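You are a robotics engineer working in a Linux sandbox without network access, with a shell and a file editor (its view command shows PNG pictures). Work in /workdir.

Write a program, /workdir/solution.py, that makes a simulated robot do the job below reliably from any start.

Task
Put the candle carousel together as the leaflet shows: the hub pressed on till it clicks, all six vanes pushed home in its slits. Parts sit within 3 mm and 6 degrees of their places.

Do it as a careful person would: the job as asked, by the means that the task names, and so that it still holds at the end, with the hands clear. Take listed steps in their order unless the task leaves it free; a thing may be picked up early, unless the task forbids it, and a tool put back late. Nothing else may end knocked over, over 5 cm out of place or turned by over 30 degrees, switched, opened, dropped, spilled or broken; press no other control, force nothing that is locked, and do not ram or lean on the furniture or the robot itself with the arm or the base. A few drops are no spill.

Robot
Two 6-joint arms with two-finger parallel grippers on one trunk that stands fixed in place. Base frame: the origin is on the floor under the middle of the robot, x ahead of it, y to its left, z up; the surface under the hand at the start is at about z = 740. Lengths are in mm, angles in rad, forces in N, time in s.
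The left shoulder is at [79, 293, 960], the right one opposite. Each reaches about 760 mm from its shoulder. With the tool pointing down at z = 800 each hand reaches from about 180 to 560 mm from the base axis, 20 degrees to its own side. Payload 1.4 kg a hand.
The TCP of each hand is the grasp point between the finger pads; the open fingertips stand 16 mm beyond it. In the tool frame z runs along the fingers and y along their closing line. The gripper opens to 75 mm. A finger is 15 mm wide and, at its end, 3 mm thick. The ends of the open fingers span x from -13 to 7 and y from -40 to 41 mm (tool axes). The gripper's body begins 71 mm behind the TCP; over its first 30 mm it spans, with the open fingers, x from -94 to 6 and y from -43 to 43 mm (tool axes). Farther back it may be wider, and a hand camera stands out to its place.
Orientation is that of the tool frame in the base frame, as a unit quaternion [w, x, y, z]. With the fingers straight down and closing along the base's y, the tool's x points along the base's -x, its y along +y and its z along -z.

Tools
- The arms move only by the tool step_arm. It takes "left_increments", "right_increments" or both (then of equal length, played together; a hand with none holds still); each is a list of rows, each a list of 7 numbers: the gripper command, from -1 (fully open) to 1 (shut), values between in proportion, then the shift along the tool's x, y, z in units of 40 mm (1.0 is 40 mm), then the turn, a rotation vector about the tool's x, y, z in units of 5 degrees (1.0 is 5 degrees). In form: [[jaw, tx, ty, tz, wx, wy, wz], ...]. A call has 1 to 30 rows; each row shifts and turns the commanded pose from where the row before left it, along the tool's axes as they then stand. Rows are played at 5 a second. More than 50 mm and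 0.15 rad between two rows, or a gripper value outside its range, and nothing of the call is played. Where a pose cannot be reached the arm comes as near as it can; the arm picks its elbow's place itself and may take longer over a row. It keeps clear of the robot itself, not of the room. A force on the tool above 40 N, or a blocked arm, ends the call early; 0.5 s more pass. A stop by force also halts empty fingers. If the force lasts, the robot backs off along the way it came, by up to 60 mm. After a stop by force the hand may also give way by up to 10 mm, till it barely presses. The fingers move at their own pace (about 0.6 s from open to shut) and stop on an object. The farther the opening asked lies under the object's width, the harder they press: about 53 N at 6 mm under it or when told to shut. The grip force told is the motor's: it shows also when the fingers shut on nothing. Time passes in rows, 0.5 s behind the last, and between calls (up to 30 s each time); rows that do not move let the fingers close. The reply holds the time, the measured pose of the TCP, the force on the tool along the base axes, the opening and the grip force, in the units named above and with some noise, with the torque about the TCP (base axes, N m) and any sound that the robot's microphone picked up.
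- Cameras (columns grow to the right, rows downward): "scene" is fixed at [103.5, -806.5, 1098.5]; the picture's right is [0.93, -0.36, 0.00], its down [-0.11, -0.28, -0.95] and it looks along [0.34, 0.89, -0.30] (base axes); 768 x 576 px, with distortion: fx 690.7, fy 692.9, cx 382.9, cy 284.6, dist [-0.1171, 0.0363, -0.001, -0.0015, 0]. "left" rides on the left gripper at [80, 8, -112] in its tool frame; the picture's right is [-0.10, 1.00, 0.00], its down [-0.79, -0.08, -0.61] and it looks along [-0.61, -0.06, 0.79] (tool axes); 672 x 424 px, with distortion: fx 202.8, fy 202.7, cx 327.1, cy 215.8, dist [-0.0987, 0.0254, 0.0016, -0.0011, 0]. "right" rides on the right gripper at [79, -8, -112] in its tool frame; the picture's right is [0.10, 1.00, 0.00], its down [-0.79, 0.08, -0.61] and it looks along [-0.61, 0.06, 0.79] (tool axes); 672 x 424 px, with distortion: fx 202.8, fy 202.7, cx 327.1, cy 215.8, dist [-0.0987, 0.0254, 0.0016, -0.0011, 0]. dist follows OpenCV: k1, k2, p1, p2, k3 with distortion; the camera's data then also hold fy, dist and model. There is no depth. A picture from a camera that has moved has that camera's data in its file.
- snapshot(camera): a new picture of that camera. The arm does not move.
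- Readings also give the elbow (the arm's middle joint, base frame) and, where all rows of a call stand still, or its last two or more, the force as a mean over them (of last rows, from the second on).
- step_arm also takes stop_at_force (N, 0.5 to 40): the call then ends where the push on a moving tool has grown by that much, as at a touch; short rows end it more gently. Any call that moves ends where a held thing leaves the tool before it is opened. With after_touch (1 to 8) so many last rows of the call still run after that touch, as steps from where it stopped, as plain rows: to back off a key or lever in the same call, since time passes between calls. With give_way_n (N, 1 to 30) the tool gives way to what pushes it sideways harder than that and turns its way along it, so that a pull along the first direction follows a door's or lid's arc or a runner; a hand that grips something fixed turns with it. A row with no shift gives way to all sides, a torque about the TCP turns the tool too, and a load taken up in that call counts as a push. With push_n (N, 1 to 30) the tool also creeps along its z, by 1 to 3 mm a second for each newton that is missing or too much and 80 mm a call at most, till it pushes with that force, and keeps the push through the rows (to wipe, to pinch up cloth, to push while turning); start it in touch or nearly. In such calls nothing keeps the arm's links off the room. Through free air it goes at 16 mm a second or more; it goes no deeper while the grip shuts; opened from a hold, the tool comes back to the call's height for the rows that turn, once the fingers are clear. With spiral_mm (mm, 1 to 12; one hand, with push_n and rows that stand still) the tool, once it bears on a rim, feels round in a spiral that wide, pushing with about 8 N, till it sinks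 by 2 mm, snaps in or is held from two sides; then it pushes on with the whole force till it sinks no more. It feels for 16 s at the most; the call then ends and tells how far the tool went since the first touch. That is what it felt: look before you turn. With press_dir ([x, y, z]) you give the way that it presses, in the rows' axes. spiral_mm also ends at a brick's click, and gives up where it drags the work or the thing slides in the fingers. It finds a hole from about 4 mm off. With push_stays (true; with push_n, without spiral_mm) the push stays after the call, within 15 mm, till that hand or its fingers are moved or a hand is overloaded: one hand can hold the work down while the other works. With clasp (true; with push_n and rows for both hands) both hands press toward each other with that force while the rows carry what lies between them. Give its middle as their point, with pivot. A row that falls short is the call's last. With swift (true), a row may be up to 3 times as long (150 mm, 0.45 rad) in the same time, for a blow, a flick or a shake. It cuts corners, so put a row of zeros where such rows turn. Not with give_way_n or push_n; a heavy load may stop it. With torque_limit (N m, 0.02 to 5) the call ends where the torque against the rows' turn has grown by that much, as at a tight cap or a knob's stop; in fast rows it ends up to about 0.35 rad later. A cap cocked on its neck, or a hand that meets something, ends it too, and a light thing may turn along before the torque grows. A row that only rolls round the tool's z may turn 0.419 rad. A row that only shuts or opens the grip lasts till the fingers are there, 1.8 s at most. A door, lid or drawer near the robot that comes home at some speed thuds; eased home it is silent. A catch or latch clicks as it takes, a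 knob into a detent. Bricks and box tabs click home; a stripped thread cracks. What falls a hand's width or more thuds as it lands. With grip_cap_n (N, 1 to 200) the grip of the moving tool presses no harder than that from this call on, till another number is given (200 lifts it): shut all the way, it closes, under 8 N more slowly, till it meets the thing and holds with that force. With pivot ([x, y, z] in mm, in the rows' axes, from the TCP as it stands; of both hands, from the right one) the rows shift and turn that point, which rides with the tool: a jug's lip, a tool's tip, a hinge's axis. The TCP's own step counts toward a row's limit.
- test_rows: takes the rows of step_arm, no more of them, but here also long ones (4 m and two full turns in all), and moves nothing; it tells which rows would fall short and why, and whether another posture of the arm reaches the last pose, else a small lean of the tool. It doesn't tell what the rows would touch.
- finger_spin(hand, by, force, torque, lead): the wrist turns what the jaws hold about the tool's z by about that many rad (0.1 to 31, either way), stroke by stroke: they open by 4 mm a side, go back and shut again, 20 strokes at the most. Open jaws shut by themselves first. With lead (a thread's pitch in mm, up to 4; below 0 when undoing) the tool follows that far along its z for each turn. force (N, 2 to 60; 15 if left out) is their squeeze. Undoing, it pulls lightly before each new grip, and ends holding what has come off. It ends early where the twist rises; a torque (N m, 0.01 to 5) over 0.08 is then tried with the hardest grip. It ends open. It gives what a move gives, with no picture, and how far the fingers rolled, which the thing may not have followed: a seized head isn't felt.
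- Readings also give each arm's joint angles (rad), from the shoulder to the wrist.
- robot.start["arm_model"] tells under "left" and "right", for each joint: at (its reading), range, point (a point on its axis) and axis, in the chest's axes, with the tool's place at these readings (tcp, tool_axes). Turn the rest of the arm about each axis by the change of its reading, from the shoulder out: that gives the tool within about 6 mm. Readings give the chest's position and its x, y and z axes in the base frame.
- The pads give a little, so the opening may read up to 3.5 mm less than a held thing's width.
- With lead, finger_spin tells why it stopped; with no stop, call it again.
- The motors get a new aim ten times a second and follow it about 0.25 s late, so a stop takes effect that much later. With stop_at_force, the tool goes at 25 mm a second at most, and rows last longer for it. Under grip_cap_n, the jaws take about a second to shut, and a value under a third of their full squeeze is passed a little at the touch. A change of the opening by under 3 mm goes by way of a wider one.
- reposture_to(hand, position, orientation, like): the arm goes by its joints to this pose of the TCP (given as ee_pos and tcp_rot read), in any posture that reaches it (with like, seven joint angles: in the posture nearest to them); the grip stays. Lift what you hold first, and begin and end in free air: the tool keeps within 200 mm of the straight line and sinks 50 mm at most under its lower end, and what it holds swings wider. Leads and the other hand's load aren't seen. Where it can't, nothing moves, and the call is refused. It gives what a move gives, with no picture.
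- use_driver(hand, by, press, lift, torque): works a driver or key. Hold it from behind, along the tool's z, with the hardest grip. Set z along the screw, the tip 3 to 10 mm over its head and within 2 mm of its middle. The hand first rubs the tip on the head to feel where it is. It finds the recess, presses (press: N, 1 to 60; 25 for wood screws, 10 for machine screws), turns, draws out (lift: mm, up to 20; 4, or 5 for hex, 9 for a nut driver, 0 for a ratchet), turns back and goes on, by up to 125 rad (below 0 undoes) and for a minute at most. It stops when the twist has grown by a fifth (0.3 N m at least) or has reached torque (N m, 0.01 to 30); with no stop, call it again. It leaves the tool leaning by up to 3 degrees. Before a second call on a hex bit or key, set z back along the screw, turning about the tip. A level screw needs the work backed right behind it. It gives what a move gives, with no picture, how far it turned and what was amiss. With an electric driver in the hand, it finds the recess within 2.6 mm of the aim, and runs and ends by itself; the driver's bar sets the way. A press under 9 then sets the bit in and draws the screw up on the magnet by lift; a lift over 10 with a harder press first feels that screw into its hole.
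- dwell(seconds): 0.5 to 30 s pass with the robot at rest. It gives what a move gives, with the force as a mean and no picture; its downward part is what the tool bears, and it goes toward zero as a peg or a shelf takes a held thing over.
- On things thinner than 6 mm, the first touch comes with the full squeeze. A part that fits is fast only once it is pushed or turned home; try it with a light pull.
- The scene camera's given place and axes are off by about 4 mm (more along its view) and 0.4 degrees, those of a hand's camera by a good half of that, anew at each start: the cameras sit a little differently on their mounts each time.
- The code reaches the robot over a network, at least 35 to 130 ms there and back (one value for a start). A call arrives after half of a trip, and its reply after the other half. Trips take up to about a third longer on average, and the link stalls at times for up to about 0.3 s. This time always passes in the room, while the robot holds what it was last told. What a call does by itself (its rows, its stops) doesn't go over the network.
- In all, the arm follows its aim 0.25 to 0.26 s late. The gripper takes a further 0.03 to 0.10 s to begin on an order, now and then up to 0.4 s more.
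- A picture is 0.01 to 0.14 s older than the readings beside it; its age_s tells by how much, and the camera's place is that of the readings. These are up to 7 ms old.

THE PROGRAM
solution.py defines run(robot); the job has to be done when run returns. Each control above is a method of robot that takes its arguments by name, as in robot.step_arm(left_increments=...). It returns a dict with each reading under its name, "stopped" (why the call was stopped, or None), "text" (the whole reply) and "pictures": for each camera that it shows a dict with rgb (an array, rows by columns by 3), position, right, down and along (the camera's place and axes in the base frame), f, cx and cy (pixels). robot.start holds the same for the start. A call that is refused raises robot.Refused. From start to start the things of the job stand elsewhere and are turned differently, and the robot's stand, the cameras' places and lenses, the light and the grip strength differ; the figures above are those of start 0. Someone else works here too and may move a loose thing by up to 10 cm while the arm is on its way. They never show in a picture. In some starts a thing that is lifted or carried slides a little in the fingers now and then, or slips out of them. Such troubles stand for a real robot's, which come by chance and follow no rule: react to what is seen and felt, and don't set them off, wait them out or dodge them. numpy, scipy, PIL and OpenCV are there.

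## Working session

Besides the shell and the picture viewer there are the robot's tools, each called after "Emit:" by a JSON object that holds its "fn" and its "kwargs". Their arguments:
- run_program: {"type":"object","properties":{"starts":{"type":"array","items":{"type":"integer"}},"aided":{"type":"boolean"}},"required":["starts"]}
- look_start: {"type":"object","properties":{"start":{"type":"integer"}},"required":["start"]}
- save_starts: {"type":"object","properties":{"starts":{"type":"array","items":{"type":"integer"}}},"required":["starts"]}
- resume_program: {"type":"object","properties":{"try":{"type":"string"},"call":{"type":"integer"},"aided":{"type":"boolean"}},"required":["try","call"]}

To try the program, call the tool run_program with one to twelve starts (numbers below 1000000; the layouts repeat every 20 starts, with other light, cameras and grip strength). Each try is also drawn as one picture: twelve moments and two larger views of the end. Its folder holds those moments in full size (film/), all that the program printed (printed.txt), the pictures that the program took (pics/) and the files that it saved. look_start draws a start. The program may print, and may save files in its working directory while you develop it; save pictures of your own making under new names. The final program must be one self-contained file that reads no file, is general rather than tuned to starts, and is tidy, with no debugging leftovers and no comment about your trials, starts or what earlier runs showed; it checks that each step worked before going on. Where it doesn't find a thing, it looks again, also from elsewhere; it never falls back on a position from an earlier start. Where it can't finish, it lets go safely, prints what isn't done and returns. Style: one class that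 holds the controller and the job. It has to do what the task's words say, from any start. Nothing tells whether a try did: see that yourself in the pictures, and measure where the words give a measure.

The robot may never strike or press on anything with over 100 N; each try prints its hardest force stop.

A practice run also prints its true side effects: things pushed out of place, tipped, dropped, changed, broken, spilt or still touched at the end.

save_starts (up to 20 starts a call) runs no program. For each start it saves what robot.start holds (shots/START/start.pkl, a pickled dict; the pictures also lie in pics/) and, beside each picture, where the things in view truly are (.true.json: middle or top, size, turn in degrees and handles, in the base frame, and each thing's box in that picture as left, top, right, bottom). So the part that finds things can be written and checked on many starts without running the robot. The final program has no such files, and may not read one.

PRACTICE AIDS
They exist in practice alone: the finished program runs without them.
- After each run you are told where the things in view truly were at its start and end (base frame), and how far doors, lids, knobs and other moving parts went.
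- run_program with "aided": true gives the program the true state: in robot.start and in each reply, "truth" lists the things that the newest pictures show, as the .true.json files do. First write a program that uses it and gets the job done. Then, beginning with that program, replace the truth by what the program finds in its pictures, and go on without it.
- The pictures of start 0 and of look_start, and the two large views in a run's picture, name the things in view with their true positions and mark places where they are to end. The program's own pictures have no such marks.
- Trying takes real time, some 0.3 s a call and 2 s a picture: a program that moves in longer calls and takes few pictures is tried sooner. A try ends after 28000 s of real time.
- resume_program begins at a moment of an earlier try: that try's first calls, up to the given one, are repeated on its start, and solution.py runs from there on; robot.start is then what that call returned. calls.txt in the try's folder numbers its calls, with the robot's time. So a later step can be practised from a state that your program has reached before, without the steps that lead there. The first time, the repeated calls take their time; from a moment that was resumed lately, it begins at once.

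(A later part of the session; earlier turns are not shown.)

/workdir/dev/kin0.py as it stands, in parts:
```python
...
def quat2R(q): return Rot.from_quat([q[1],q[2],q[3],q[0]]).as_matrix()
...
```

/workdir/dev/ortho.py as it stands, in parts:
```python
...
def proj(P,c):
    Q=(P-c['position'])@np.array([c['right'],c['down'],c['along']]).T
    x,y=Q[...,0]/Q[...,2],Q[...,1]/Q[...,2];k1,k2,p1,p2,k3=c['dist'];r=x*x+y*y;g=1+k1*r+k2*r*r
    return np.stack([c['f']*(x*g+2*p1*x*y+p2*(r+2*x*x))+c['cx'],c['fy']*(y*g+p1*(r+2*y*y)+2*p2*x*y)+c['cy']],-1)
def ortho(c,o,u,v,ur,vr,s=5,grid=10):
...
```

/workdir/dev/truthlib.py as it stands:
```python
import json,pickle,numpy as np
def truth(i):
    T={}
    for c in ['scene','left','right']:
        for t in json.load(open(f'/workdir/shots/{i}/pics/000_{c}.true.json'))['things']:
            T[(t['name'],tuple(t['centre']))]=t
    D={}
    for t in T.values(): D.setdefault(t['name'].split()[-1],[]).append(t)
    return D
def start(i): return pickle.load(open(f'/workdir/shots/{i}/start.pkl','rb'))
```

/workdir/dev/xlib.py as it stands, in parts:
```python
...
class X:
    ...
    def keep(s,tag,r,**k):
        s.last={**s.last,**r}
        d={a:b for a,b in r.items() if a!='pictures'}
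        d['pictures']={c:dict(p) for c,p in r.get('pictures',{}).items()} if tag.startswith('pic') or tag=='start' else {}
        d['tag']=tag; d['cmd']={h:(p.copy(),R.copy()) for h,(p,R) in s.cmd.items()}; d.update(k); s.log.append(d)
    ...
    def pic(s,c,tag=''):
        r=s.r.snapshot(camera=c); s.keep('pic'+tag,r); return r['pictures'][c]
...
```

View /workdir/v/m.png

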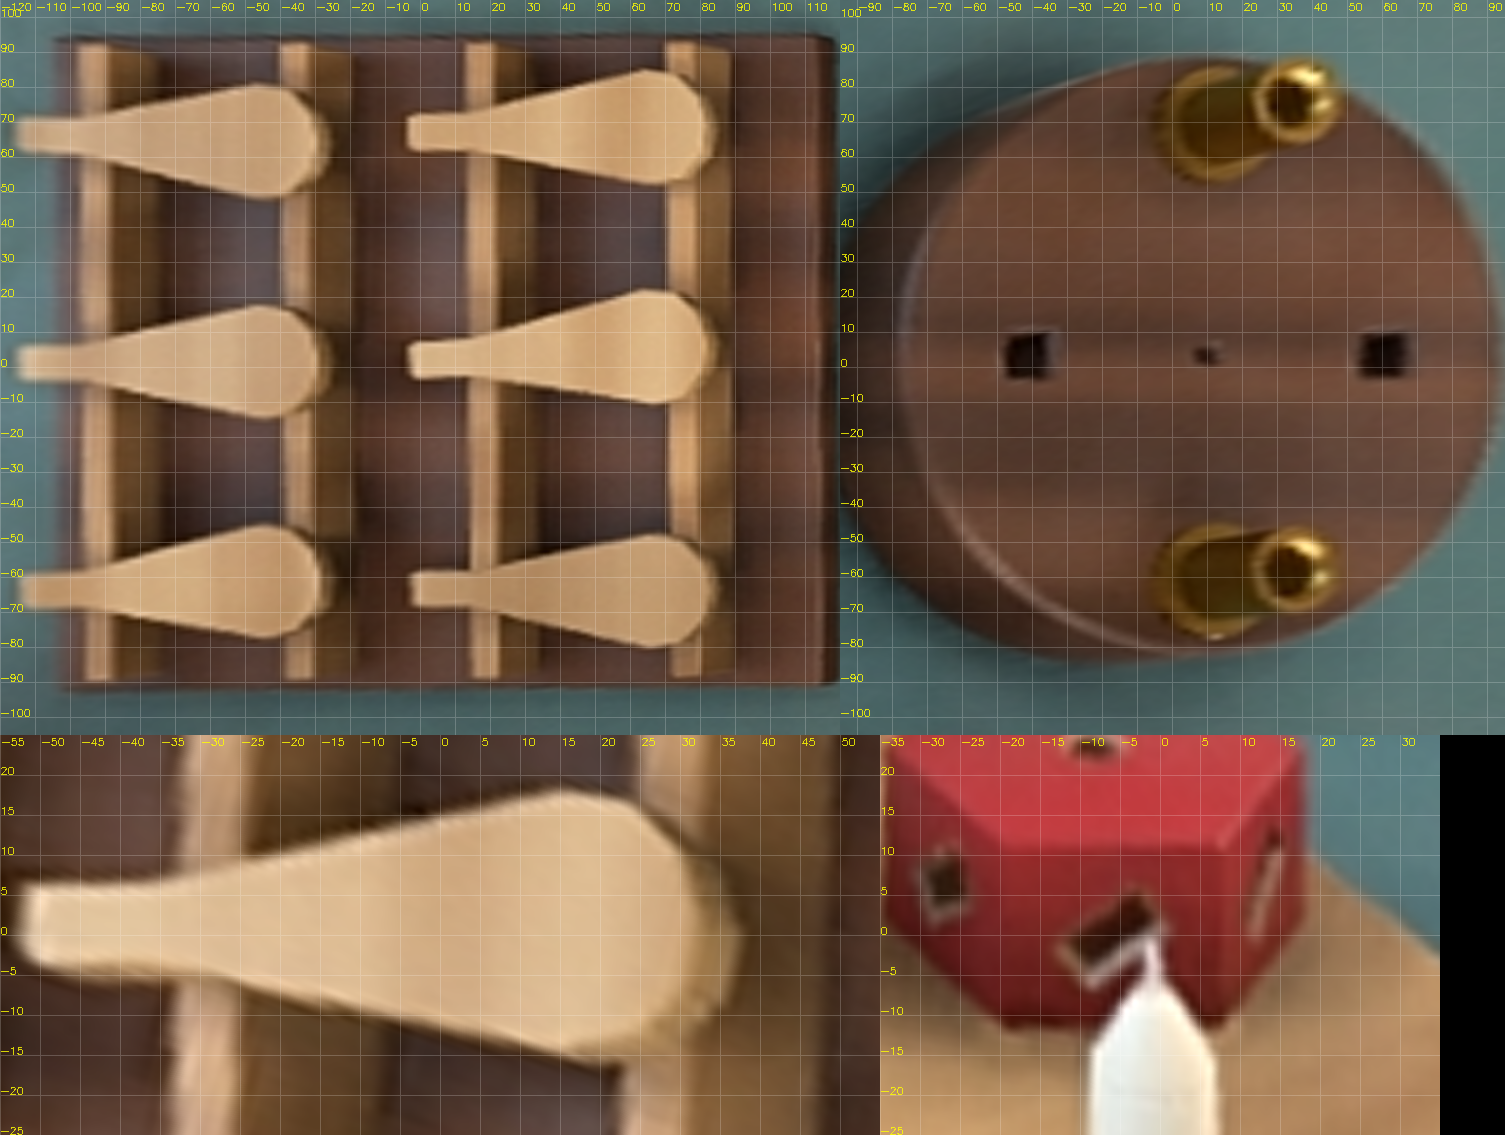

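```bash
cd /workdir; cat > dev/geo.py <<'EOF'
from types import SimpleNamespace
import cv2
import numpy as np
from scipy.spatial import ConvexHull
from scipy.spatial.transform import Rotation

def pose(p=(0,0,0),R=None):
    T=np.eye(4); T[:3,3]=p
    if R is not None: T[:3,:3]=R
    return T
def turn(v): return Rotation.from_rotvec(v).as_matrix()
def rotvec(R): return Rotation.from_matrix(R).as_rotvec()
def rx(d): return pose(R=turn([np.radians(d),0,0]))
def ry(d): return pose(R=turn([0,np.radians(d),0]))
def rz(d): return pose(R=turn([0,0,np.radians(d)]))
def at(x,y,z): return pose((x,y,z))
def inv(T): return pose(-T[:3,:3].T@T[:3,3],T[:3,:3].T)
def apply(T,P): return np.asarray(P,float)@T[:3,:3].T+T[:3,3]
def unit(v): return v/np.maximum(np.linalg.norm(v,axis=-1,keepdims=True),1e-9)

TABLE,WOOD,WALNUT,RED,GREEN,WHITE,BRASS,STEEL,HOLE,HAND,OTHER=range(11)
COLOURS=np.array([[85,125,130],[190,150,105],[110,75,62],[165,45,52],[45,100,60],[215,205,192],[125,95,28],[125,120,118],[38,24,18],[62,62,64],[120,120,120]],float)

def box(x0,x1,y0,y1,z0,z1): return np.array([[x,y,z] for x in(x0,x1) for y in(y0,y1) for z in(z0,z1)],float)
def prism(outline,z0,z1): return np.array([[x,y,z] for z in(z0,z1) for x,y in outline],float)
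def lathe(profile,n=20):
    a=np.arange(n)*2*np.pi/n; k=2/(1+np.cos(np.pi/n))
    return np.array([[k*r*np.cos(t),k*r*np.sin(t),z] for r,z in profile for t in a])
def shape(parts):
    solids,edges,offset=[],[],0
    for k,(points,material) in enumerate(parts):
        hull=ConvexHull(points)
        planes=np.unique(hull.equations.round(6),axis=0)
        centre=(points.min(0)+points.max(0))/2
        solids.append((planes,centre,np.linalg.norm(points-centre,axis=1).max(),material))
        for f,(tri,near) in enumerate(zip(hull.simplices,hull.neighbors)):
            for i,g in enumerate(near):
                if f<g and hull.equations[f,:3]@hull.equations[g,:3]<.99999:
                    edges.append([offset+tri[i-1],offset+tri[i-2],k,*hull.equations[f,:3],*hull.equations[g,:3]])
        offset+=len(points)
    E=np.array(edges); V=np.vstack([p for p,_ in parts]); centre=(V.min(0)+V.max(0))/2
    return SimpleNamespace(V=V,a=E[:,0].astype(int),b=E[:,1].astype(int),solid=E[:,2].astype(int),n1=E[:,3:6],n2=E[:,6:9],solids=solids,
                           centre=centre,radius=np.linalg.norm(V-centre,axis=1).max())

DIM=dict(b_r=85,b_h=22,b_ch=1.5,m_x=50,m_a=7,m_b=6.5,c_hole=3.3,cup_y=65,cup_r=10.5,cup_h=36,cup_in=7.5,fl_r=15,fl_h=1.5,
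  rod=2.5,pl_0=17,pl_1=21,pl_r=34,bead_r=7,bead_0=79,bead_1=103,bead_c=2.5,tree_d=21,tree_a=90,tree_r=11,tree_h=66,tree_r2=8.5,tree_z2=35,tree_r3=6,tree_z3=48,
  a_in=42,a_out=58,a_t=6,a_c=88,k_x=14,k_y=9,k_0=128,k_hole=4,dot_r=2.6,dot_0=37,dot_1=62,dot_2=87,dot_a=28,dot_b=57,dot_d=50,
  can_r=7,can_h=52,can_t=60,can_tr=1.5,f_r0=5,f_r=8.5,f_z1=14,f_z2=21,f_r2=8,f_r3=4.5,f_z3=30,f_r4=.6,
  h_a=24,h_h=24,s_z=12,s_a=35,s_w=6.3,s_t=3.3,h_hole=3,
  v_t=5,v_1=-24,v_2=25,v_w=16,v_3=33,v_w3=14,v_4=39,v_w4=8.5,v_e=41.5,v_0=-41.5,v_h=2,
  r_x=110,r_y=95,r_h=8,r_1=-85,r_2=-28,r_3=23,r_4=80,r_w=4,r_l=91,k_a=85,k_b=120,k_h=22)
def parts(d):
    d=SimpleNamespace(**d); P={}
    P['base']=[(lathe([(d.b_r,0),(d.b_r,d.b_h-d.b_ch),(d.b_r-d.b_ch,d.b_h)],64),WALNUT),(lathe([(d.c_hole,d.b_h-1),(d.c_hole,d.b_h+.05)],12),HOLE)]
    for s in(-1,1):
        P['base']+=[(box(s*d.m_x-d.m_a,s*d.m_x+d.m_a,-d.m_b,d.m_b,d.b_h-1,d.b_h+.05),HOLE)]
        P['base']+=[(lathe([(r,d.b_h),(r,z)])+[0,s*d.cup_y,0],m) for r,z,m in((d.fl_r,d.b_h+d.fl_h,BRASS),(d.cup_r,d.cup_h,BRASS),(d.cup_in,d.cup_h+.05,HOLE))]
    P['spindle']=[(lathe([(d.rod,0),(d.rod,176)],12),STEEL),(lathe([(d.pl_r,d.pl_0),(d.pl_r,d.pl_1)],40),WHITE),
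        (lathe([(d.bead_r-d.bead_c,d.bead_0),(d.bead_r,d.bead_0+d.bead_c),(d.bead_r,d.bead_1-d.bead_c),(d.bead_r-d.bead_c,d.bead_1)],16),RED)]
    for k in range(3):
        T=rz(d.tree_a+120*k)@at(d.tree_d,0,0)
        P['spindle']+=[(apply(T,lathe(p,16)),GREEN) for p in([(d.tree_r,d.pl_1),(d.tree_r2-2,d.tree_z2)],[(d.tree_r2,d.tree_z2),(d.tree_r3-2,d.tree_z3)],[(d.tree_r3,d.tree_z3),(.3,d.tree_h)])]
    P['arch']=[(box(-d.k_x,d.k_x,-d.k_y,d.k_y,d.k_0,148),WOOD),(lathe([(d.k_hole,d.k_0-.05),(d.k_hole,148.05)],12),HOLE)]
    for s in(-1,1):
        P['arch']+=[(box(s*d.a_in,s*d.a_out,-d.a_t,d.a_t,12,d.a_c),WOOD),(box(s*44,s*56,-d.a_t+.3,d.a_t-.3,0,12),WOOD)]
        for k in range(6):
            P['arch']+=[(np.array([[s*r*np.cos(t),y,d.a_c+r*np.sin(t)] for r in(d.a_in,d.a_out) for y in(-d.a_t,d.a_t) for t in np.radians([13*k,13*k+13])]),WOOD)]
        for x,z in[(d.dot_d,d.dot_0),(d.dot_d,d.dot_1),(d.dot_d,d.dot_2)]+[(d.dot_d*np.cos(t),d.a_c+d.dot_d*np.sin(t)) for t in np.radians([d.dot_a,d.dot_b])]:
            P['arch']+=[(apply(at(s*x,0,z)@rx(90),lathe([(d.dot_r,-d.a_t-.3),(d.dot_r,d.a_t+.3)],12)),RED)]
    P['candle']=[(lathe([(d.can_r,0),(d.can_r,d.can_h),(d.can_tr,d.can_t)]),WHITE)]
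    P['finial']=[(lathe([(d.f_r0,8),(d.f_r,d.f_z1),(d.f_r2,d.f_z2),(d.f_r3,d.f_z3),(d.f_r4,38)]),GREEN)]
    c=d.h_a/np.cos(np.pi/6)
    P['hub']=[(prism([(c*np.cos(t),c*np.sin(t)) for t in np.radians(30+60*np.arange(6))],0,d.h_h),RED),(lathe([(d.h_hole,-.05),(d.h_hole,d.h_h+.05)],12),HOLE)]
    P['hub']+=[(apply(rz(60*k)@at(d.h_a,0,d.s_z)@rx(d.s_a),box(-1,.05,-d.s_w,d.s_w,-d.s_t,d.s_t)),HOLE) for k in range(6)]
    blade=[(d.v_1,d.v_t),(d.v_2,d.v_w),(d.v_3,d.v_w3),(d.v_4,d.v_w4)]
    P['vane']=[(box(d.v_0,d.v_1,-d.v_t,d.v_t,-d.v_h,d.v_h),WOOD),(prism(blade+[(d.v_e,0)]+[(x,-y) for x,y in blade],-d.v_h,d.v_h),WOOD)]
    P['rest']=[(box(-d.r_x,d.r_x,-d.r_y,d.r_y,0,d.r_h),WALNUT)]+[(box(x-d.r_w,x+d.r_w,-d.r_l,d.r_l,d.r_h,20),WOOD) for x in(d.r_1,d.r_2,d.r_3,d.r_4)]
    P['block']=[(box(-d.k_a,d.k_a,-d.k_b,d.k_b,0,d.k_h),WOOD)]
    return P

def project(pic,Q):
    z=np.maximum(Q[...,2],1e-3); x,y=Q[...,0]/z,Q[...,1]/z
    k1,k2,p1,p2,k3=pic['dist']; r=x*x+y*y; g=1+r*(k1+r*(k2+r*k3))
    return np.stack([pic['f']*(x*g+2*p1*x*y+p2*(r+2*x*x))+pic['cx'],pic['fy']*(y*g+p1*(r+2*y*y)+2*p2*x*y)+pic['cy']],-1)

def cast(bodies,eye,rays):
    """First hit of each unit ray: distance, body, solid, material, normal."""
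    n=len(rays); depth=np.full(n,1e5); body=np.full(n,-1); solid=np.full(n,-1); material=np.full(n,OTHER); normal=np.zeros((n,3))
    for i,(form,T) in enumerate(bodies):
        o=apply(inv(T),eye); D=rays@T[:3,:3]
        def near(idx,centre,radius):
            c=centre-o; return idx[c@c-np.maximum(D[idx]@c,0)**2<radius**2]
        some=near(np.arange(n),form.centre,form.radius)
        for k,(planes,centre,radius,stuff) in enumerate(form.solids if len(some) else()):
            idx=near(some,centre,radius)
            if not len(idx): continue
            slope=D[idx]@planes[:,:3].T
            t=-(planes[:,:3]@o+planes[:,3])/np.where(np.abs(slope)<1e-9,1e-9,slope)
            enter=np.where(slope<=-1e-9,t,-1e9); face=enter.argmax(1); t0=enter.max(1)
            hit=(t0>0)&(t0<np.where(slope>-1e-9,t,1e9).min(1))&(t0<depth[idx]); idx=idx[hit]
            depth[idx],body[idx],solid[idx],material[idx]=t0[hit],i,k,stuff
            normal[idx]=planes[face[hit],:3]@T[:3,:3].T
    return depth,body,solid,material,normal

def outline(pic,C,bodies,targets,spacing=2.5):
    """Points on the visible edges of the target bodies, with what lies on either side."""
    eye=C[:3,3]; back=inv(C); rows=[]; H,W=pic['rgb'].shape[:2]
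    for i in targets:
        form,T=bodies[i]; A,B=form.V[form.a],form.V[form.b]; to=apply(inv(T),eye)-A
        f1,f2=(to*form.n1).sum(1)>0,(to*form.n2).sum(1)>0
        Qa,Qb=apply(back@T,A),apply(back@T,B)
        e=np.flatnonzero(((f1!=f2)|(f1&f2&((form.n1*form.n2).sum(1)<.8)))&(np.maximum(Qa[:,2],Qb[:,2])>20))
        if not len(e): continue
        length=np.r_[0,np.cumsum(pic['f']*np.linalg.norm(unit(Qa[e])-unit(Qb[e]),axis=1))]+1e-6*np.arange(len(e)+1)
        s=np.arange(spacing/2,length[-1],spacing); k=np.searchsorted(length,s)-1
        u=(s-length[k])/(length[k+1]-length[k]); e=e[k]
        local=A[e]+u[:,None]*(B[e]-A[e])
        rows.append(np.c_[np.full(len(e),i),form.solid[e],e,u,local,apply(T,local),unit((B[e]-A[e])@T[:3,:3].T)])
    rows=np.vstack(rows+[np.zeros((0,13))]); Q=apply(back,rows[:,7:10]); uv=project(pic,Q)
    rows=rows[(Q[:,2]>.45*np.linalg.norm(Q,axis=1))&(uv.min(1)>4)&(uv[:,0]<W-5)&(uv[:,1]<H-5)]
    X=rows[:,7:10]; far=np.linalg.norm(X-eye,axis=1); side=unit(np.cross(rows[:,10:13],X-eye))*(.5*far/pic['f'])[:,None]
    hits=[cast(bodies,eye,unit(X+s*side-eye)) for s in(-1,1)]
    own=[(h[1]==rows[:,0])&(h[2]==rows[:,1]) for h in hits]
    keep=(own[0]|own[1])&(own[0]|(hits[0][0]>far-3))&(own[1]|(hits[1][0]>far-3))
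    keep&=(hits[0][3]!=hits[1][3])|(np.abs(hits[0][0]-hits[1][0])>8)|((hits[0][4]*hits[1][4]).sum(1)<.8)
    uv=project(pic,apply(back,X)); along=unit(project(pic,apply(back,X+.1*rows[:,10:13]))-uv); normal=np.c_[-along[:,1],along[:,0]]
    normal*=np.sign(((project(pic,apply(back,X+side))-uv)*normal).sum(1))[:,None]
    return SimpleNamespace(body=rows[keep,0].astype(int),edge=rows[keep,2].astype(int),u=rows[keep,3],local=rows[keep,4:7],uv=uv[keep],normal=normal[keep],
                           sides=np.c_[hits[0][3],hits[1][3]][keep])

def tone(rgb):
    """Brightness and two hue axes on a log scale."""
    r,g,b=np.moveaxis(np.log(rgb+12.),-1,0)
    return np.stack([(r+g+b)/3,r-g,g-b],-1)
SPREAD=np.array([[.45,.13,.1],[.4,.1,.15],[.45,.17,.17],[.4,.35,.15],[.5,.25,.2],[.35,.07,.1],[.6,.15,.45],[.6,.1,.12],[.5,.25,.3],[.4,.07,.08],[.9,.3,.25]])
def likeness(rgb,material):
    """How well colours fit a material, from 0 to 1."""
    d=(((tone(rgb)-tone(COLOURS)[material])/SPREAD[material])**2).sum(-1)
    return 1/(1+d/6)**2

def candidates(image,pts,reach,count=4):
    """The likeliest colour steps along each point's normal: offsets (px) and weights."""
    t=np.arange(-reach-2.5,reach+2.6,.5); grid=(pts.uv[:,None]+t[None,:,None]*pts.normal[:,None]).astype(np.float32)
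    line=cv2.remap(image,grid[...,0],grid[...,1],cv2.INTER_CUBIC,borderMode=cv2.BORDER_REPLICATE).clip(0,255)
    step=line[:,6:-4]-line[:,4:-6]+line[:,7:-3]-line[:,3:-7]
    grey=step.mean(-1,keepdims=True); size=np.sqrt(grey[...,0]**2+2*((step-grey)**2).sum(-1))/3
    before,after=line[:,1:-9],line[:,9:-1]; a,b=pts.sides[:,:1],pts.sides[:,1:]
    fit=likeness(before,a)*likeness(after,b); swapped=likeness(before,b)*likeness(after,a)
    weight=np.sqrt(fit)*fit/(fit+swapped)*size**2/(size**2+5**2)
    left,mid,right=size[:,:-2],size[:,1:-1],size[:,2:]
    weight=np.where((mid>=left)&(mid>right),weight[:,1:-1],0)
    place=t[6:-6]+.25*(left-right)/np.minimum(left-2*mid+right,-1e-6)
    best=np.argsort(-weight,axis=1)[:,:count]
    weight=np.take_along_axis(weight,best,1)
    return np.where(weight>0,np.take_along_axis(place,best,1),0),weight
def camera_pose(pic): return pose(pic['position'],Rotation.from_matrix(np.array([pic['right'],pic['down'],pic['along']]).T).as_matrix())
EOF
cat > dev/calib.py <<'EOF'
import sys; sys.path.insert(0,'/workdir/dev')
from geo import *; from truthlib import *
np.set_printoptions(precision=2,suppress=True,linewidth=170)
HALF=dict(base=18,spindle=88,arch=74,finial=19,candle=32,vane=0,hub=12,block=11,rest=10)
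def truth_pose(t):
    k=t['name'].split()[-1]; return at(*t['centre'])@rz(t['yaw'])@at(0,0,-HALF[k])
TAB=shape([(box(180,900,-800,800,700,740),TABLE)])
def crude_hand(op):
    P=[(box(-94,8,-62,62,-200,-62),HAND)]
    for s in(-1,1): P.append((np.array([[x,s*(op/2+y),z] for x,y,z in[(8,-1,17),(-14,-1,17),(8,5,17),(-14,5,17),(8,-1,-65),(-94,-1,-65),(8,40,-55),(-40,40,-55)]],float),HAND))
    return shape(P)
def draw(pic,pts,res=None,sc=3,crop=None):
    im=pic['rgb'][...,::-1]; 
    if crop is None:
        lo=np.maximum(pts.uv.min(0)-10,0).astype(int);hi=(pts.uv.max(0)+10).astype(int);crop=[*lo,*hi]
    im=cv2.resize(np.ascontiguousarray(im[crop[1]:crop[3],crop[0]:crop[2]]),None,fx=sc,fy=sc,interpolation=cv2.INTER_CUBIC)
    for i,p in enumerate((pts.uv-crop[:2]+.5)*sc-.5):
        col=(0,255,0) if res is None or res[i]>.5 else(255,0,255)
        cv2.circle(im,(int(p[0]*16),int(p[1]*16)),16,col,-1,cv2.LINE_AA,4)
    return im
def jac(pic,C,X,normal):
    Q=apply(inv(C),X); uv=project(pic,Q)
    g=np.stack([((project(pic,Q+1e-3*e)-uv)*normal).sum(1)/1e-3 for e in np.eye(3)],1)@C[:3,:3].T
    return uv,g
def fitcam(pic,C,bodies,targets,sched=(16,8,4,2.5),prior=(10,.03),spacing=3,free=None):
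    image=cv2.GaussianBlur(pic['rgb'].astype(np.float32),(0,0),.6); tot=np.zeros(6)
    for reach in sched:
        pts=outline(pic,C,bodies,targets,spacing); off,w=candidates(image,pts,reach)
        X=np.zeros((len(off),3))
        for i in targets: X[pts.body==i]=apply(bodies[i][1],pts.local[pts.body==i])
        for sig in np.geomspace(reach/2,max(reach/6,.5),5):
            uv,g=jac(pic,C,X,pts.normal); r=off-((uv-pts.uv)*pts.normal).sum(1)[:,None]
            p=w*np.exp(-.5*(r/sig)**2); W=p.sum(1)/(p.sum(1)+.05); res=(p*r).sum(1)/(p.sum(1)+1e-12)
            Jm=-np.c_[g,np.cross(X-C[:3,3],g)]; L=np.diag(np.repeat(1/np.array(prior)**2,3))
            d=np.linalg.solve(Jm.T@(Jm*W[:,None])/(4*sig**2)+L,Jm.T@(W*res)/(4*sig**2)-L@tot); tot+=d
            C=pose(C[:3,3]+d[:3],turn(d[3:])@C[:3,:3])
    pts.uv=uv; pts.X=X; pts.g=g
    return C,pts,res,W
if __name__=='__main__':
    S={k:shape(v) for k,v in parts(DIM).items()}
    i=int(sys.argv[1]);D=truth(i);pic=start(i)['pictures']['scene']
    bodies=[(S[k],truth_pose(t)) for k in S for t in D[k]];n=len(bodies);bodies.append((TAB,np.eye(4)))
    import time;t=time.time()
    C,pts,res,W=fitcam(pic,camera_pose(pic),bodies,range(n),prior=(4,.007));print(time.time()-t,len(W),W.mean(),np.sqrt((W*res**2).sum()/W.sum()),C[:3,3]-pic['position'])
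    cv2.imwrite('/workdir/v/m.png',draw(pic,pts,W))
EOF
python3 dev/calib.py 12
```

```text
0.4371018409729004 2040 0.667651508738745 0.47581179185867817 [-5.61  4.46  6.72]
```

View /workdir/v/m.png

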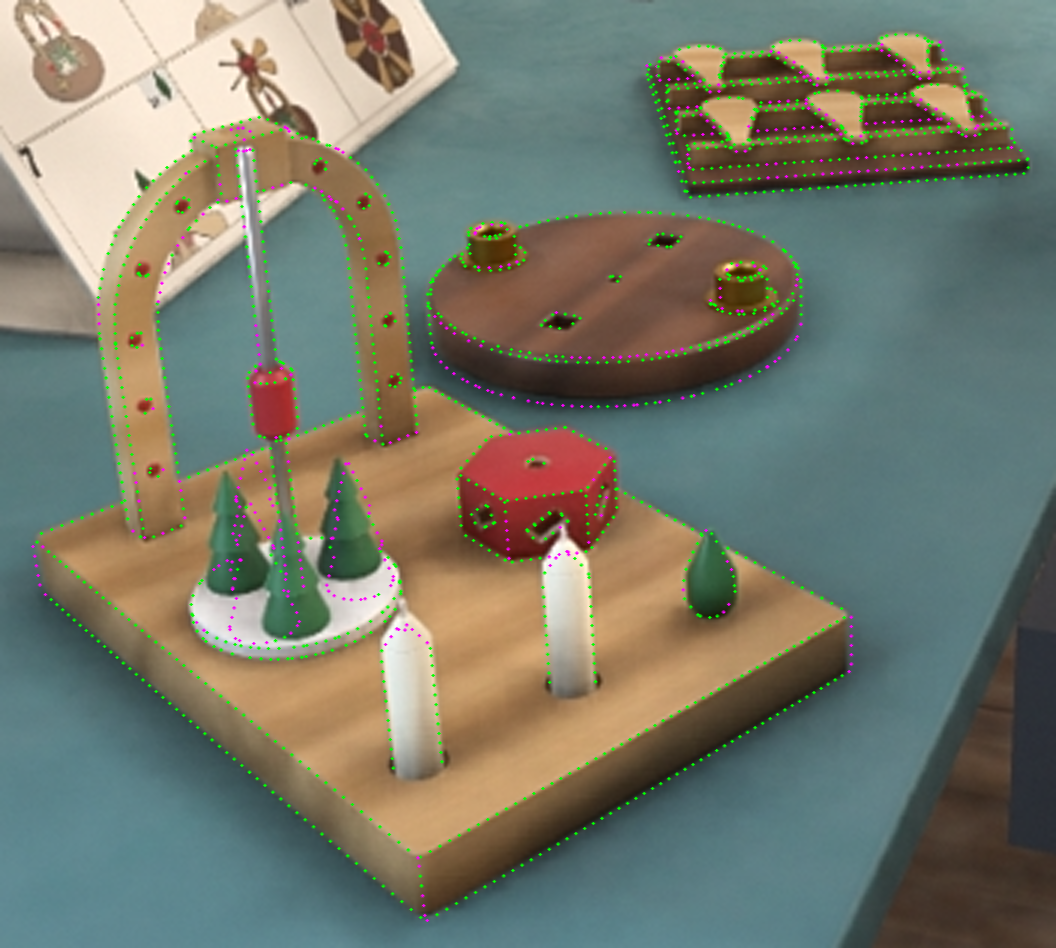

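```bash
cd /workdir; python3 -c "
import sys; sys.path.insert(0,'dev')
from truthlib import *; from ortho import *; from kin0 import quat2R
ims=[]
for i,h,y in[(4,'left',38),(9,'left',38),(0,'right',-38)]:
    s=start(i);c=s['pictures']['scene'];R=quat2R(s[h+'_tcp_rot']);p=np.array(s[h+'_ee_pos'])
    ims.append(ortho(c,p+R[:,1]*y,R[:,0],-R[:,2],(-110,130),(-30,200),2.2,20))
A=np.hstack(ims)
a=cv2.imread('runs/002_start0/pics/034_left.png')[170:424,170:510];a=cv2.resize(a,None,fx=2.3,fy=2.3,interpolation=cv2.INTER_CUBIC)
b=cv2.imread('shots/5/pics/000_scene.png')[0:254,340:680];b=cv2.resize(b,None,fx=2.3,fy=2.3,interpolation=cv2.INTER_CUBIC)
B=np.hstack([a,b]);B=(255*(B/255)**.6).astype(np.uint8);B=np.pad(B,((0,0),(0,A.shape[1]-B.shape[1]),(0,0)))
cv2.imwrite('v/m.png',np.vstack([A,B]))
"
```

```text
(no output)
```

View /workdir/v/m.png

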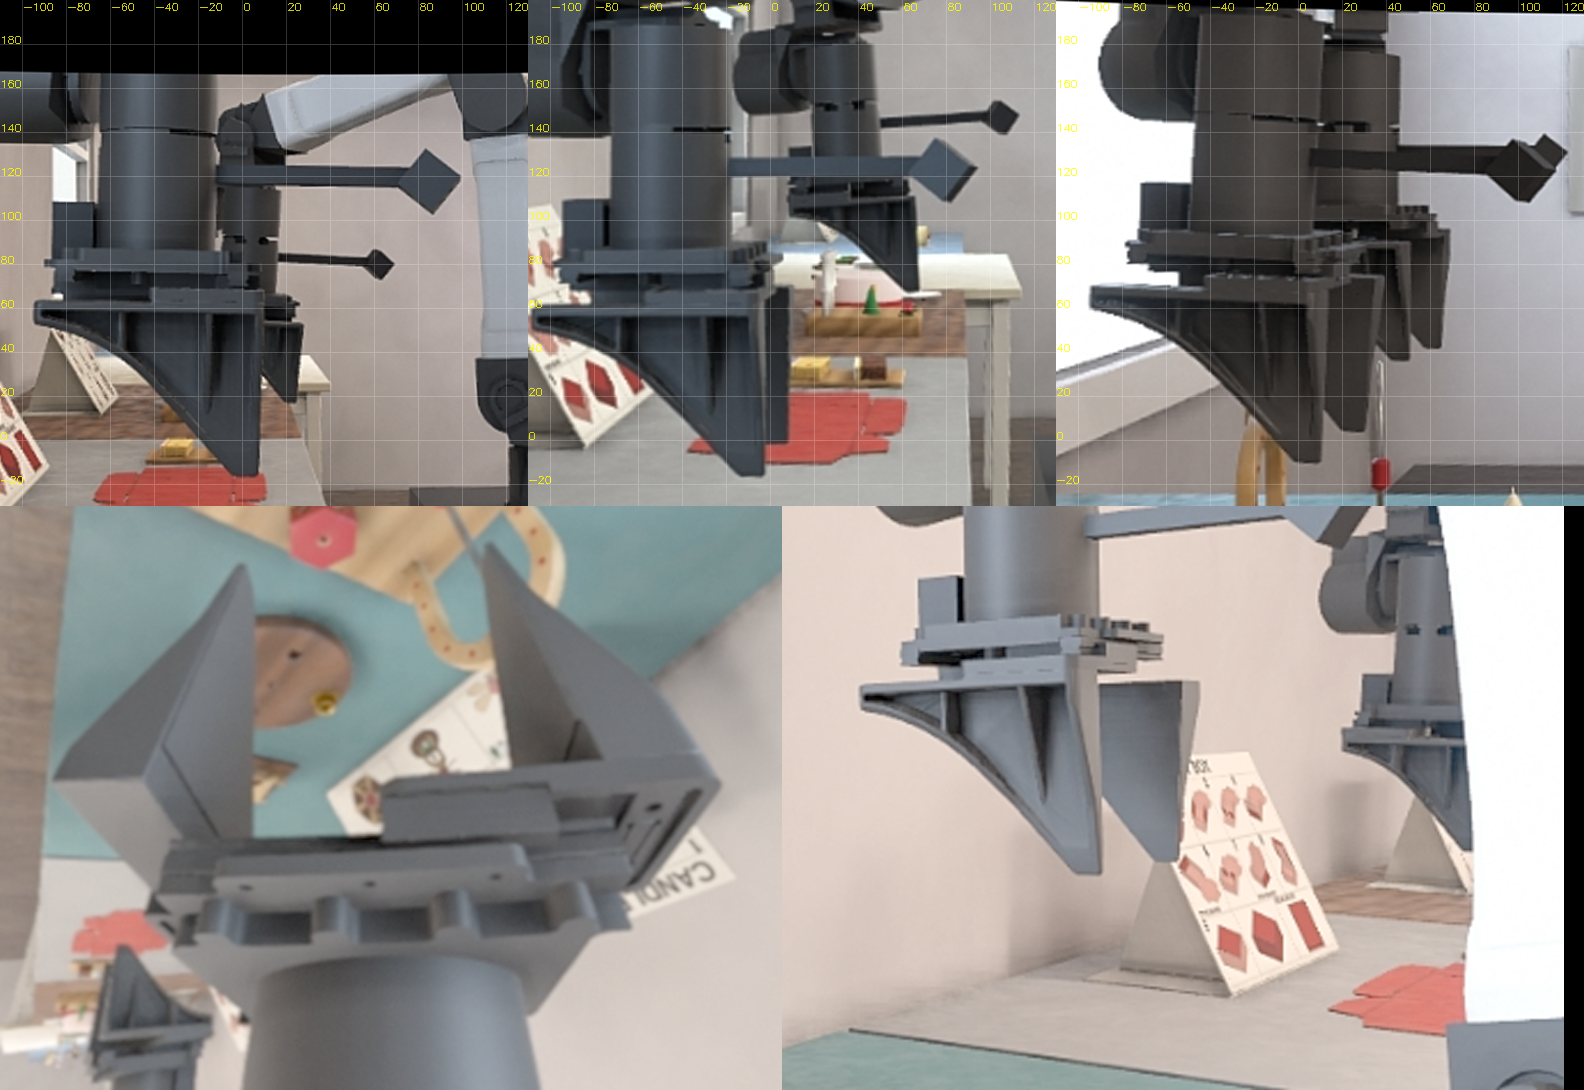

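```bash
cd /workdir; python3 - <<'EOF'
s=open('dev/geo.py').read()
s=s.replace("""    return SimpleNamespace(V=V,a=E[:,0].astype(int),b=E[:,1].astype(int),""","""    a,b=E[:,0].astype(int),E[:,1].astype(int)
    skin=np.vstack([np.linspace(V[i],V[j],2+int(np.linalg.norm(V[i]-V[j])/4)) for i,j in zip(a,b)])
    skin=skin[np.unique((skin/3).round(),axis=0,return_index=True)[1]]
    return SimpleNamespace(V=V,skin=skin,a=a,b=b,""")
s=s.replace("tree_a=90","tree_a=70").replace("[(d.b_r,0),(d.b_r,d.b_h-d.b_ch)","[(d.b_r-d.b_c0,0),(d.b_r,d.b_c0),(d.b_r,d.b_h-d.b_ch)").replace("b_ch=1.5,","b_ch=1.5,b_c0=2,")
s=s.replace("k_h=22)","k_h=22,\n  g_x=6,g_x2=6.5,g_tip=16,g_t=3,g_t2=21,g_z2=-56,g_back=-6,g_xb=-48,g_zb=-32,g_in=0,g_z1=-5,g_t1=6)")
s=s.replace("    return P\n","""    P['finger']=[(np.array([[d.g_x,d.g_in,d.g_tip],[d.g_x,d.g_t,d.g_tip],[d.g_back,d.g_in,d.g_tip],[d.g_back,d.g_t,d.g_tip],[d.g_x2,d.g_in,d.g_z2],[d.g_x2,d.g_t2,d.g_z2],
        [d.g_xb,d.g_in,d.g_zb],[d.g_xb,d.g_t,d.g_zb],[d.g_xb,d.g_in,d.g_z2],[d.g_xb,d.g_t2,d.g_z2]]),HAND),
        (np.array([[x,y,z] for y in(0,12) for x,z in[(-48,-32),(-94,-56),(-94,-62),(-48,-62)]],float),HAND),(box(-48,7,0,21,-68,-56),HAND)]
    P['finger2']=[(p*[1,-1,1],m) for p,m in P['finger']]
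    P['palm']=[(box(-94,7,-45,45,-90,-64),HAND),(lathe([(30,-200),(30,-90)],12)+[-44,0,0],HAND),(box(-96,-70,-20,20,-200,-90),HAND)]
    P['lens']=[(box(-20,75,-12,12,-126,-114),HAND),(box(72,101,-20,20,-135,-105),HAND)]
    return P
""")
s+='''
def gap(one,two,limit):
    """Least distance between two placed shapes, if it is under the limit."""
    best=limit
    for (form,T),(other,U) in((one,two),(two,one)):
        rel=inv(T)@U
        if np.linalg.norm(apply(rel,other.centre)-form.centre)>form.radius+other.radius+best: break
        P=apply(rel,other.skin); P=P[np.linalg.norm(P-form.centre,axis=1)<form.radius+best]
        for planes,centre,radius,_ in form.solids if len(P) else():
            near=P[((P-centre)**2).sum(1)<(radius+max(best,0))**2]
            if len(near): best=min(best,(near@planes[:,:3].T+planes[:,3]).max(1).min())
    return best

JOINTS=[0,1,3,4,5,6]
def arm_links(model,chest):
    axes=unit(np.array(model['axis'])[JOINTS]); cross=np.array([np.cross(np.eye(3),a) for a in axes])
    return SimpleNamespace(rest=np.array(model['at'])[JOINTS],limits=np.array(model['range'])[JOINTS],points=np.array(model['point'])[JOINTS]+chest,axes=axes,cross=cross,
        tool=pose(np.array(model['tcp'])+chest,Rotation.from_matrix(np.array(model['tool_axes']).T).as_matrix()))
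def forward(links,q):
    """The tool's pose, and each joint's point and axis."""
    a=(q-links.rest)[:,None,None]; turns=np.eye(3)+np.sin(a)*links.cross+(1-np.cos(a))*links.cross@links.cross
    R,t,points,axes=np.eye(3),np.zeros(3),np.empty((6,3)),np.empty((6,3))
    for i in range(6):
        points[i],axes[i]=R@links.points[i]+t,R@links.axes[i]
        R=R@turns[i]; t=points[i]-R@links.points[i]
    return pose(t,R)@links.tool,points,axes
def inverse(links,T,q):
    q=np.array(q,float)
    for _ in range(40):
        now,points,axes=forward(links,q); miss=np.r_[T[:3,3]-now[:3,3],200*rotvec(T[:3,:3]@now[:3,:3].T)]
        if np.abs(miss).max()<.01: return q
        J=np.c_[np.cross(axes,now[:3,3]-points),200*axes].T
        step=np.linalg.solve(J.T@J+20*np.eye(6),J.T@miss); q+=step*min(1,.4/np.abs(step).max())
    return None
def slack(links,q):
    """How far a posture is from the joints' ends and from the stretched elbow (rad)."""
    return -1 if q is None else min((q-links.limits[:,0]).min(),(links.limits[:,1]-q).min(),q[2]-.45)
DOWN=pose(R=np.diag([-1.,1,-1]))
def aim(p,heading,lean,roll=0): return pose(p)@rz(heading)@ry(-lean)@DOWN@rz(roll)
'''
open('dev/geo.py','w').write(s)
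EOF
cat > dev/x2.py <<'EOF'
import pickle,time
HALF=dict(base=18,spindle=88,arch=74,finial=19,candle=32,vane=0,hub=12,block=11,rest=10)
def truth_pose(t):
    k=t['name'].split()[-1]; return at(*t['centre'])@rz(t['yaw'])@at(0,0,-HALF[k])
class X:
    def __init__(s,robot,model=None):
        s.r=robot; s.last=dict(robot.start); s.log=[]; H=('left','right')
        s.links={h:arm_links((model or robot.start['arm_model'])[h],np.array([0,0,960.])) for h in H}
        s.cmd={h:s.meas(h) for h in H}; s.jaw={h:-1. if s.last[h+'_grip_force']<3 else 1. for h in H}
        s.S={k:shape(v) for k,v in parts(DIM).items()}; s.things={}
        s.fixed=[(shape([(box(180,900,-800,800,700,740),TABLE)]),np.eye(4)),(shape([(box(-200,140,-450,450,700,905),OTHER)]),np.eye(4)),
                 (shape([(np.array([[x,y,z] for y in(-350,400) for x,z in[(600,740),(740,1010),(900,1010),(900,740)]],float),OTHER)]),np.eye(4))]
        s.keep('start',robot.start)
    def keep(s,tag,r,**k):
        s.last={**s.last,**r}
        d={a:b for a,b in s.last.items() if a!='pictures'}
        d['pictures']={c:dict(p) for c,p in r.get('pictures',{}).items()} if tag.startswith('pic') or tag=='start' else {}
        d['tag']=tag; d['cmd']={h:T.copy() for h,T in s.cmd.items()}; d.update(k); s.log.append(d)
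    def meas(s,h): q=s.last[h+'_tcp_rot']; return pose(s.last[h+'_ee_pos'],Rotation.from_quat([*q[1:],q[0]]).as_matrix())
    def q(s,h): return inverse(s.links[h],s.cmd[h],np.array(s.last[h+'_joint angles'])[JOINTS])
    def hand(s,h,T,op=None):
        op=s.last[h+'_opening'] if op is None else op
        return [(s.S['finger'],T@at(0,op/2,0)),(s.S['finger2'],T@at(0,-op/2,0)),(s.S['palm'],T),(s.S['lens'],T)]
    def clear(s,h,T,lim=60):
        o='left' if h=='right' else 'right'
        obs=list(s.things.values())+s.fixed+s.hand(o,s.meas(o))
        for a in s.hand(h,T,75):
            for b in obs: lim=gap(b,a,lim)
        return lim
    def jpath(s,h,q0,q1):
        L=s.links[h];T0,T1=forward(L,q0)[0],forward(L,q1)[0]
        n=int(np.ceil(max(np.abs(q1-q0).max()/.08,np.linalg.norm(T1[:3,3]-T0[:3,3])/25,np.linalg.norm(rotvec(T0[:3,:3].T@T1[:3,:3]))/.1,1)))
        return [forward(L,q0+(q1-q0)*u)[0] for u in np.arange(1,n+1)/n]
    def play(s,h,path,hold=0,**k):
        rows=[];T=s.cmd[h]
        for U in path:
            D=inv(T)@U; rows.append([float(v) for v in[s.jaw[h],*(D[:3,3]/40),*(np.degrees(rotvec(D[:3,:3]))/5)]]); T=U
        rows+=[[s.jaw[h],0,0,0,0,0,0]]*hold; s.cmd[h]=T
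        for i in range(0,len(rows),30):
            r=s.r.step_arm(**{h+'_increments':rows[i:i+30]},**k); s.keep('move',r,hand=h)
            if r['stopped'] or 'out of reach' in r['text']:
                print('STOP',r['stopped'],s.notes(r)); s.cmd[h]=s.meas(h); break
        return r
    def notes(s,r): return [l for l in r['text'].split('\n') if not l.split(':')[0] in r]
    def pic(s,c,tag=''):
        r=s.r.snapshot(camera=c); s.keep('pic'+tag,r,cam=c); return r['pictures'][c]
    def save(s,n='log.pkl'): pickle.dump(s.log,open(n,'wb'))
    def see_truth(s):
        cnt={}
        for t in s.last['truth']:
            k=t['name'].split()[-1]
            if k in HALF: cnt[k]=cnt.get(k,-1)+1; s.things[k+str(cnt[k])]=(s.S[k],truth_pose(t))
EOF
cat > dev/e2.py <<'EOF'
def run(robot):
    x=X(robot); x.see_truth(); rng=np.random.default_rng(int(robot.start['left_ee_pos'][0]*10))
    def tour(h,n,centres):
        L=x.links[h]; sg=1 if h=='left' else -1; k=0; t0=time.time()
        while k<n:
            c=x.things[centres[k%len(centres)]][1][:3,3]
            p=c*[1,1,0]+[rng.normal(0,25),rng.normal(0,25),rng.uniform(790,960)]
            lean=rng.uniform(-5,45); head=np.degrees(np.arctan2(p[1]-sg*300,p[0]-60))+rng.normal(0,25)
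            T=aim(p,head,lean,rng.normal(0,25))@at(-10,0,-15); q0=x.q(h); q=inverse(L,T,q0)
            if slack(L,q)<.08 or x.clear(h,T)<28: continue
            path=x.jpath(h,q0,q)
            if any(x.clear(h,U,28)<24 for U in path[1:]): continue
            x.play(h,path,2); x.pic(h); k+=1
            if k%6==0:
                q2=q+np.clip(.05*np.sign(q-q0),-.05,.05)*[.6,.4,.4,1,1,1]
                x.play(h,x.jpath(h,q,q2)+x.jpath(h,q2,q),2); x.pic(h,'back')
                x.jaw[h]=float(rng.uniform(-1,1)) if k%12 else -1.
        print(h,time.time()-t0)
    def park(h):
        sg=1 if h=='left' else -1; L=x.links[h]
        q=inverse(L,aim([270,sg*400,1020],sg*20,10),x.q(h)); up=inverse(L,at(0,0,1030-x.cmd[h][2,3])@x.cmd[h],x.q(h)); q0=x.q(h)
        for _ in range(300):
            via=q0+rng.normal(0,.3,6)*(_>0)
            if slack(L,via)<.05: continue
            path=x.jpath(h,q0,via)+x.jpath(h,via,q)
            if all(x.clear(h,U,28)>22 for U in path[1:]): x.play(h,path); return
        print('no park')
    try:
        park('right'); tour('left',24,['base0','hub0','base0','candle1','spindle0','base0']); park('left')
        tour('right',20,['base0','vane0','vane3','base0'])
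    finally: x.save()
EOF
cat dev/geo.py dev/x2.py dev/e2.py > solution.py
```

```text
(no output)
```

Emit:
{"fn": "run_program", "kwargs": {"starts": [0,7,13], "aided": true}}

```text
start 0: the program ran to its end; ended at 213 s after 106 calls; force stops 0; side effects: none; picture: runs/003_start0/film.png
truly, at the start (base frame, mm): carousel base middle [414.0, 26.0, 758.0], turned -96.0 degrees; tree spindle middle [408.0, 312.0, 834.0], turned -98.0 degrees; carousel arch middle [482.0, 261.0, 824.0], turned -98.0 degrees; finial middle [296.0, 232.0, 773.0], turned -98.0 degrees; small candle middle [312.0, 346.0, 780.0], turned -98.0 degrees; small candle middle [304.0, 289.0, 780.0], turned -98.0 degrees; carousel vane middle [355.0, -182.0, 762.0], turned -99.0 degrees; carousel vane middle [332.0, -288.0, 762.0], turned -102.0 degrees; carousel vane middle [417.0, -194.0, 762.0], turned -101.0 degrees; carousel vane middle [398.0, -301.0, 762.0], turned -98.0 degrees; carousel vane middle [478.0, -206.0, 762.0], turned -103.0 degrees; carousel vane middle [460.0, -313.0, 762.0], turned -100.0 degrees; slotted hub middle [381.0, 225.0, 774.0], turned -98.0 degrees; carousel parts block middle [388.0, 274.0, 751.0], turned -98.0 degrees; vane rest middle [406.0, -250.0, 750.0], turned -101.0 degrees; candle carousel leaflet middle [724.0, -43.0, 873.0], turned -98.0 degrees
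truly, at the end (base frame, mm): carousel base middle [414.0, 26.0, 758.0], turned -96.0 degrees; tree spindle middle [408.0, 312.0, 834.0], turned -98.0 degrees; carousel arch middle [482.0, 261.0, 824.0], turned -98.0 degrees; finial middle [296.0, 232.0, 773.0], turned -98.0 degrees; small candle middle [312.0, 346.0, 780.0], turned -98.0 degrees; small candle middle [304.0, 289.0, 780.0], turned -98.0 degrees; carousel vane middle [355.0, -182.0, 762.0], turned -99.0 degrees; carousel vane middle [332.0, -288.0, 762.0], turned -102.0 degrees; carousel vane middle [417.0, -194.0, 762.0], turned -101.0 degrees; carousel vane middle [398.0, -301.0, 762.0], turned -98.0 degrees; carousel vane middle [478.0, -206.0, 762.0], turned -103.0 degrees; carousel vane middle [460.0, -313.0, 762.0], turned -100.0 degrees; slotted hub middle [381.0, 225.0, 774.0], turned -98.0 degrees; carousel parts block middle [388.0, 274.0, 751.0], turned -98.0 degrees; vane rest middle [406.0, -250.0, 750.0], turned -101.0 degrees; candle carousel leaflet middle [724.0, -43.0, 873.0], turned -98.0 degrees
left 169.94864702224731
right 149.47561883926392

start 7: the simulator could not run this start; take another

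start 13: the program ran to its end; ended at 220 s after 104 calls; force stops 0; side effects: none; picture: runs/003_start13/film.png
truly, at the start (base frame, mm): carousel base middle [432.0, 20.0, 758.0], turned -77.0 degrees; tree spindle middle [502.0, 273.0, 834.0], turned -92.0 degrees; carousel arch middle [581.0, 231.0, 824.0], turned -92.0 degrees; finial middle [399.0, 182.0, 773.0], turned -92.0 degrees; small candle middle [403.0, 296.0, 780.0], turned -92.0 degrees; small candle middle [401.0, 239.0, 780.0], turned -92.0 degrees; carousel vane middle [475.0, -169.0, 762.0], turned -123.0 degrees; carousel vane middle [412.0, -257.0, 762.0], turned -126.0 degrees; carousel vane middle [527.0, -205.0, 762.0], turned -125.0 degrees; carousel vane middle [467.0, -295.0, 762.0], turned -122.0 degrees; carousel vane middle [578.0, -241.0, 762.0], turned -127.0 degrees; carousel vane middle [519.0, -331.0, 762.0], turned -124.0 degrees; slotted hub middle [484.0, 184.0, 774.0], turned -92.0 degrees; carousel parts block middle [486.0, 234.0, 751.0], turned -92.0 degrees; vane rest middle [495.0, -252.0, 750.0], turned -125.0 degrees
truly, at the end (base frame, mm): carousel base middle [432.0, 20.0, 758.0], turned -77.0 degrees; tree spindle middle [502.0, 273.0, 834.0], turned -92.0 degrees; carousel arch middle [581.0, 231.0, 824.0], turned -92.0 degrees; finial middle [399.0, 182.0, 773.0], turned -92.0 degrees; small candle middle [403.0, 296.0, 780.0], turned -92.0 degrees; small candle middle [401.0, 239.0, 780.0], turned -92.0 degrees; carousel vane middle [475.0, -169.0, 762.0], turned -123.0 degrees; carousel vane middle [412.0, -257.0, 762.0], turned -126.0 degrees; carousel vane middle [527.0, -205.0, 762.0], turned -125.0 degrees; carousel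 vane middle [467.0, -295.0, 762.0], turned -122.0 degrees; carousel vane middle [578.0, -241.0, 762.0], turned -127.0 degrees; slotted hub middle [484.0, 184.0, 774.0], turned -92.0 degrees; vane rest middle [495.0, -252.0, 750.0], turned -125.0 degrees; carousel parts block middle [486.0, 234.0, 751.0], turned -92.0 degrees; candle carousel leaflet middle [738.0, 140.0, 873.0], turned -90.0 degrees
left 312.0378291606903
right 139.31198620796204
```

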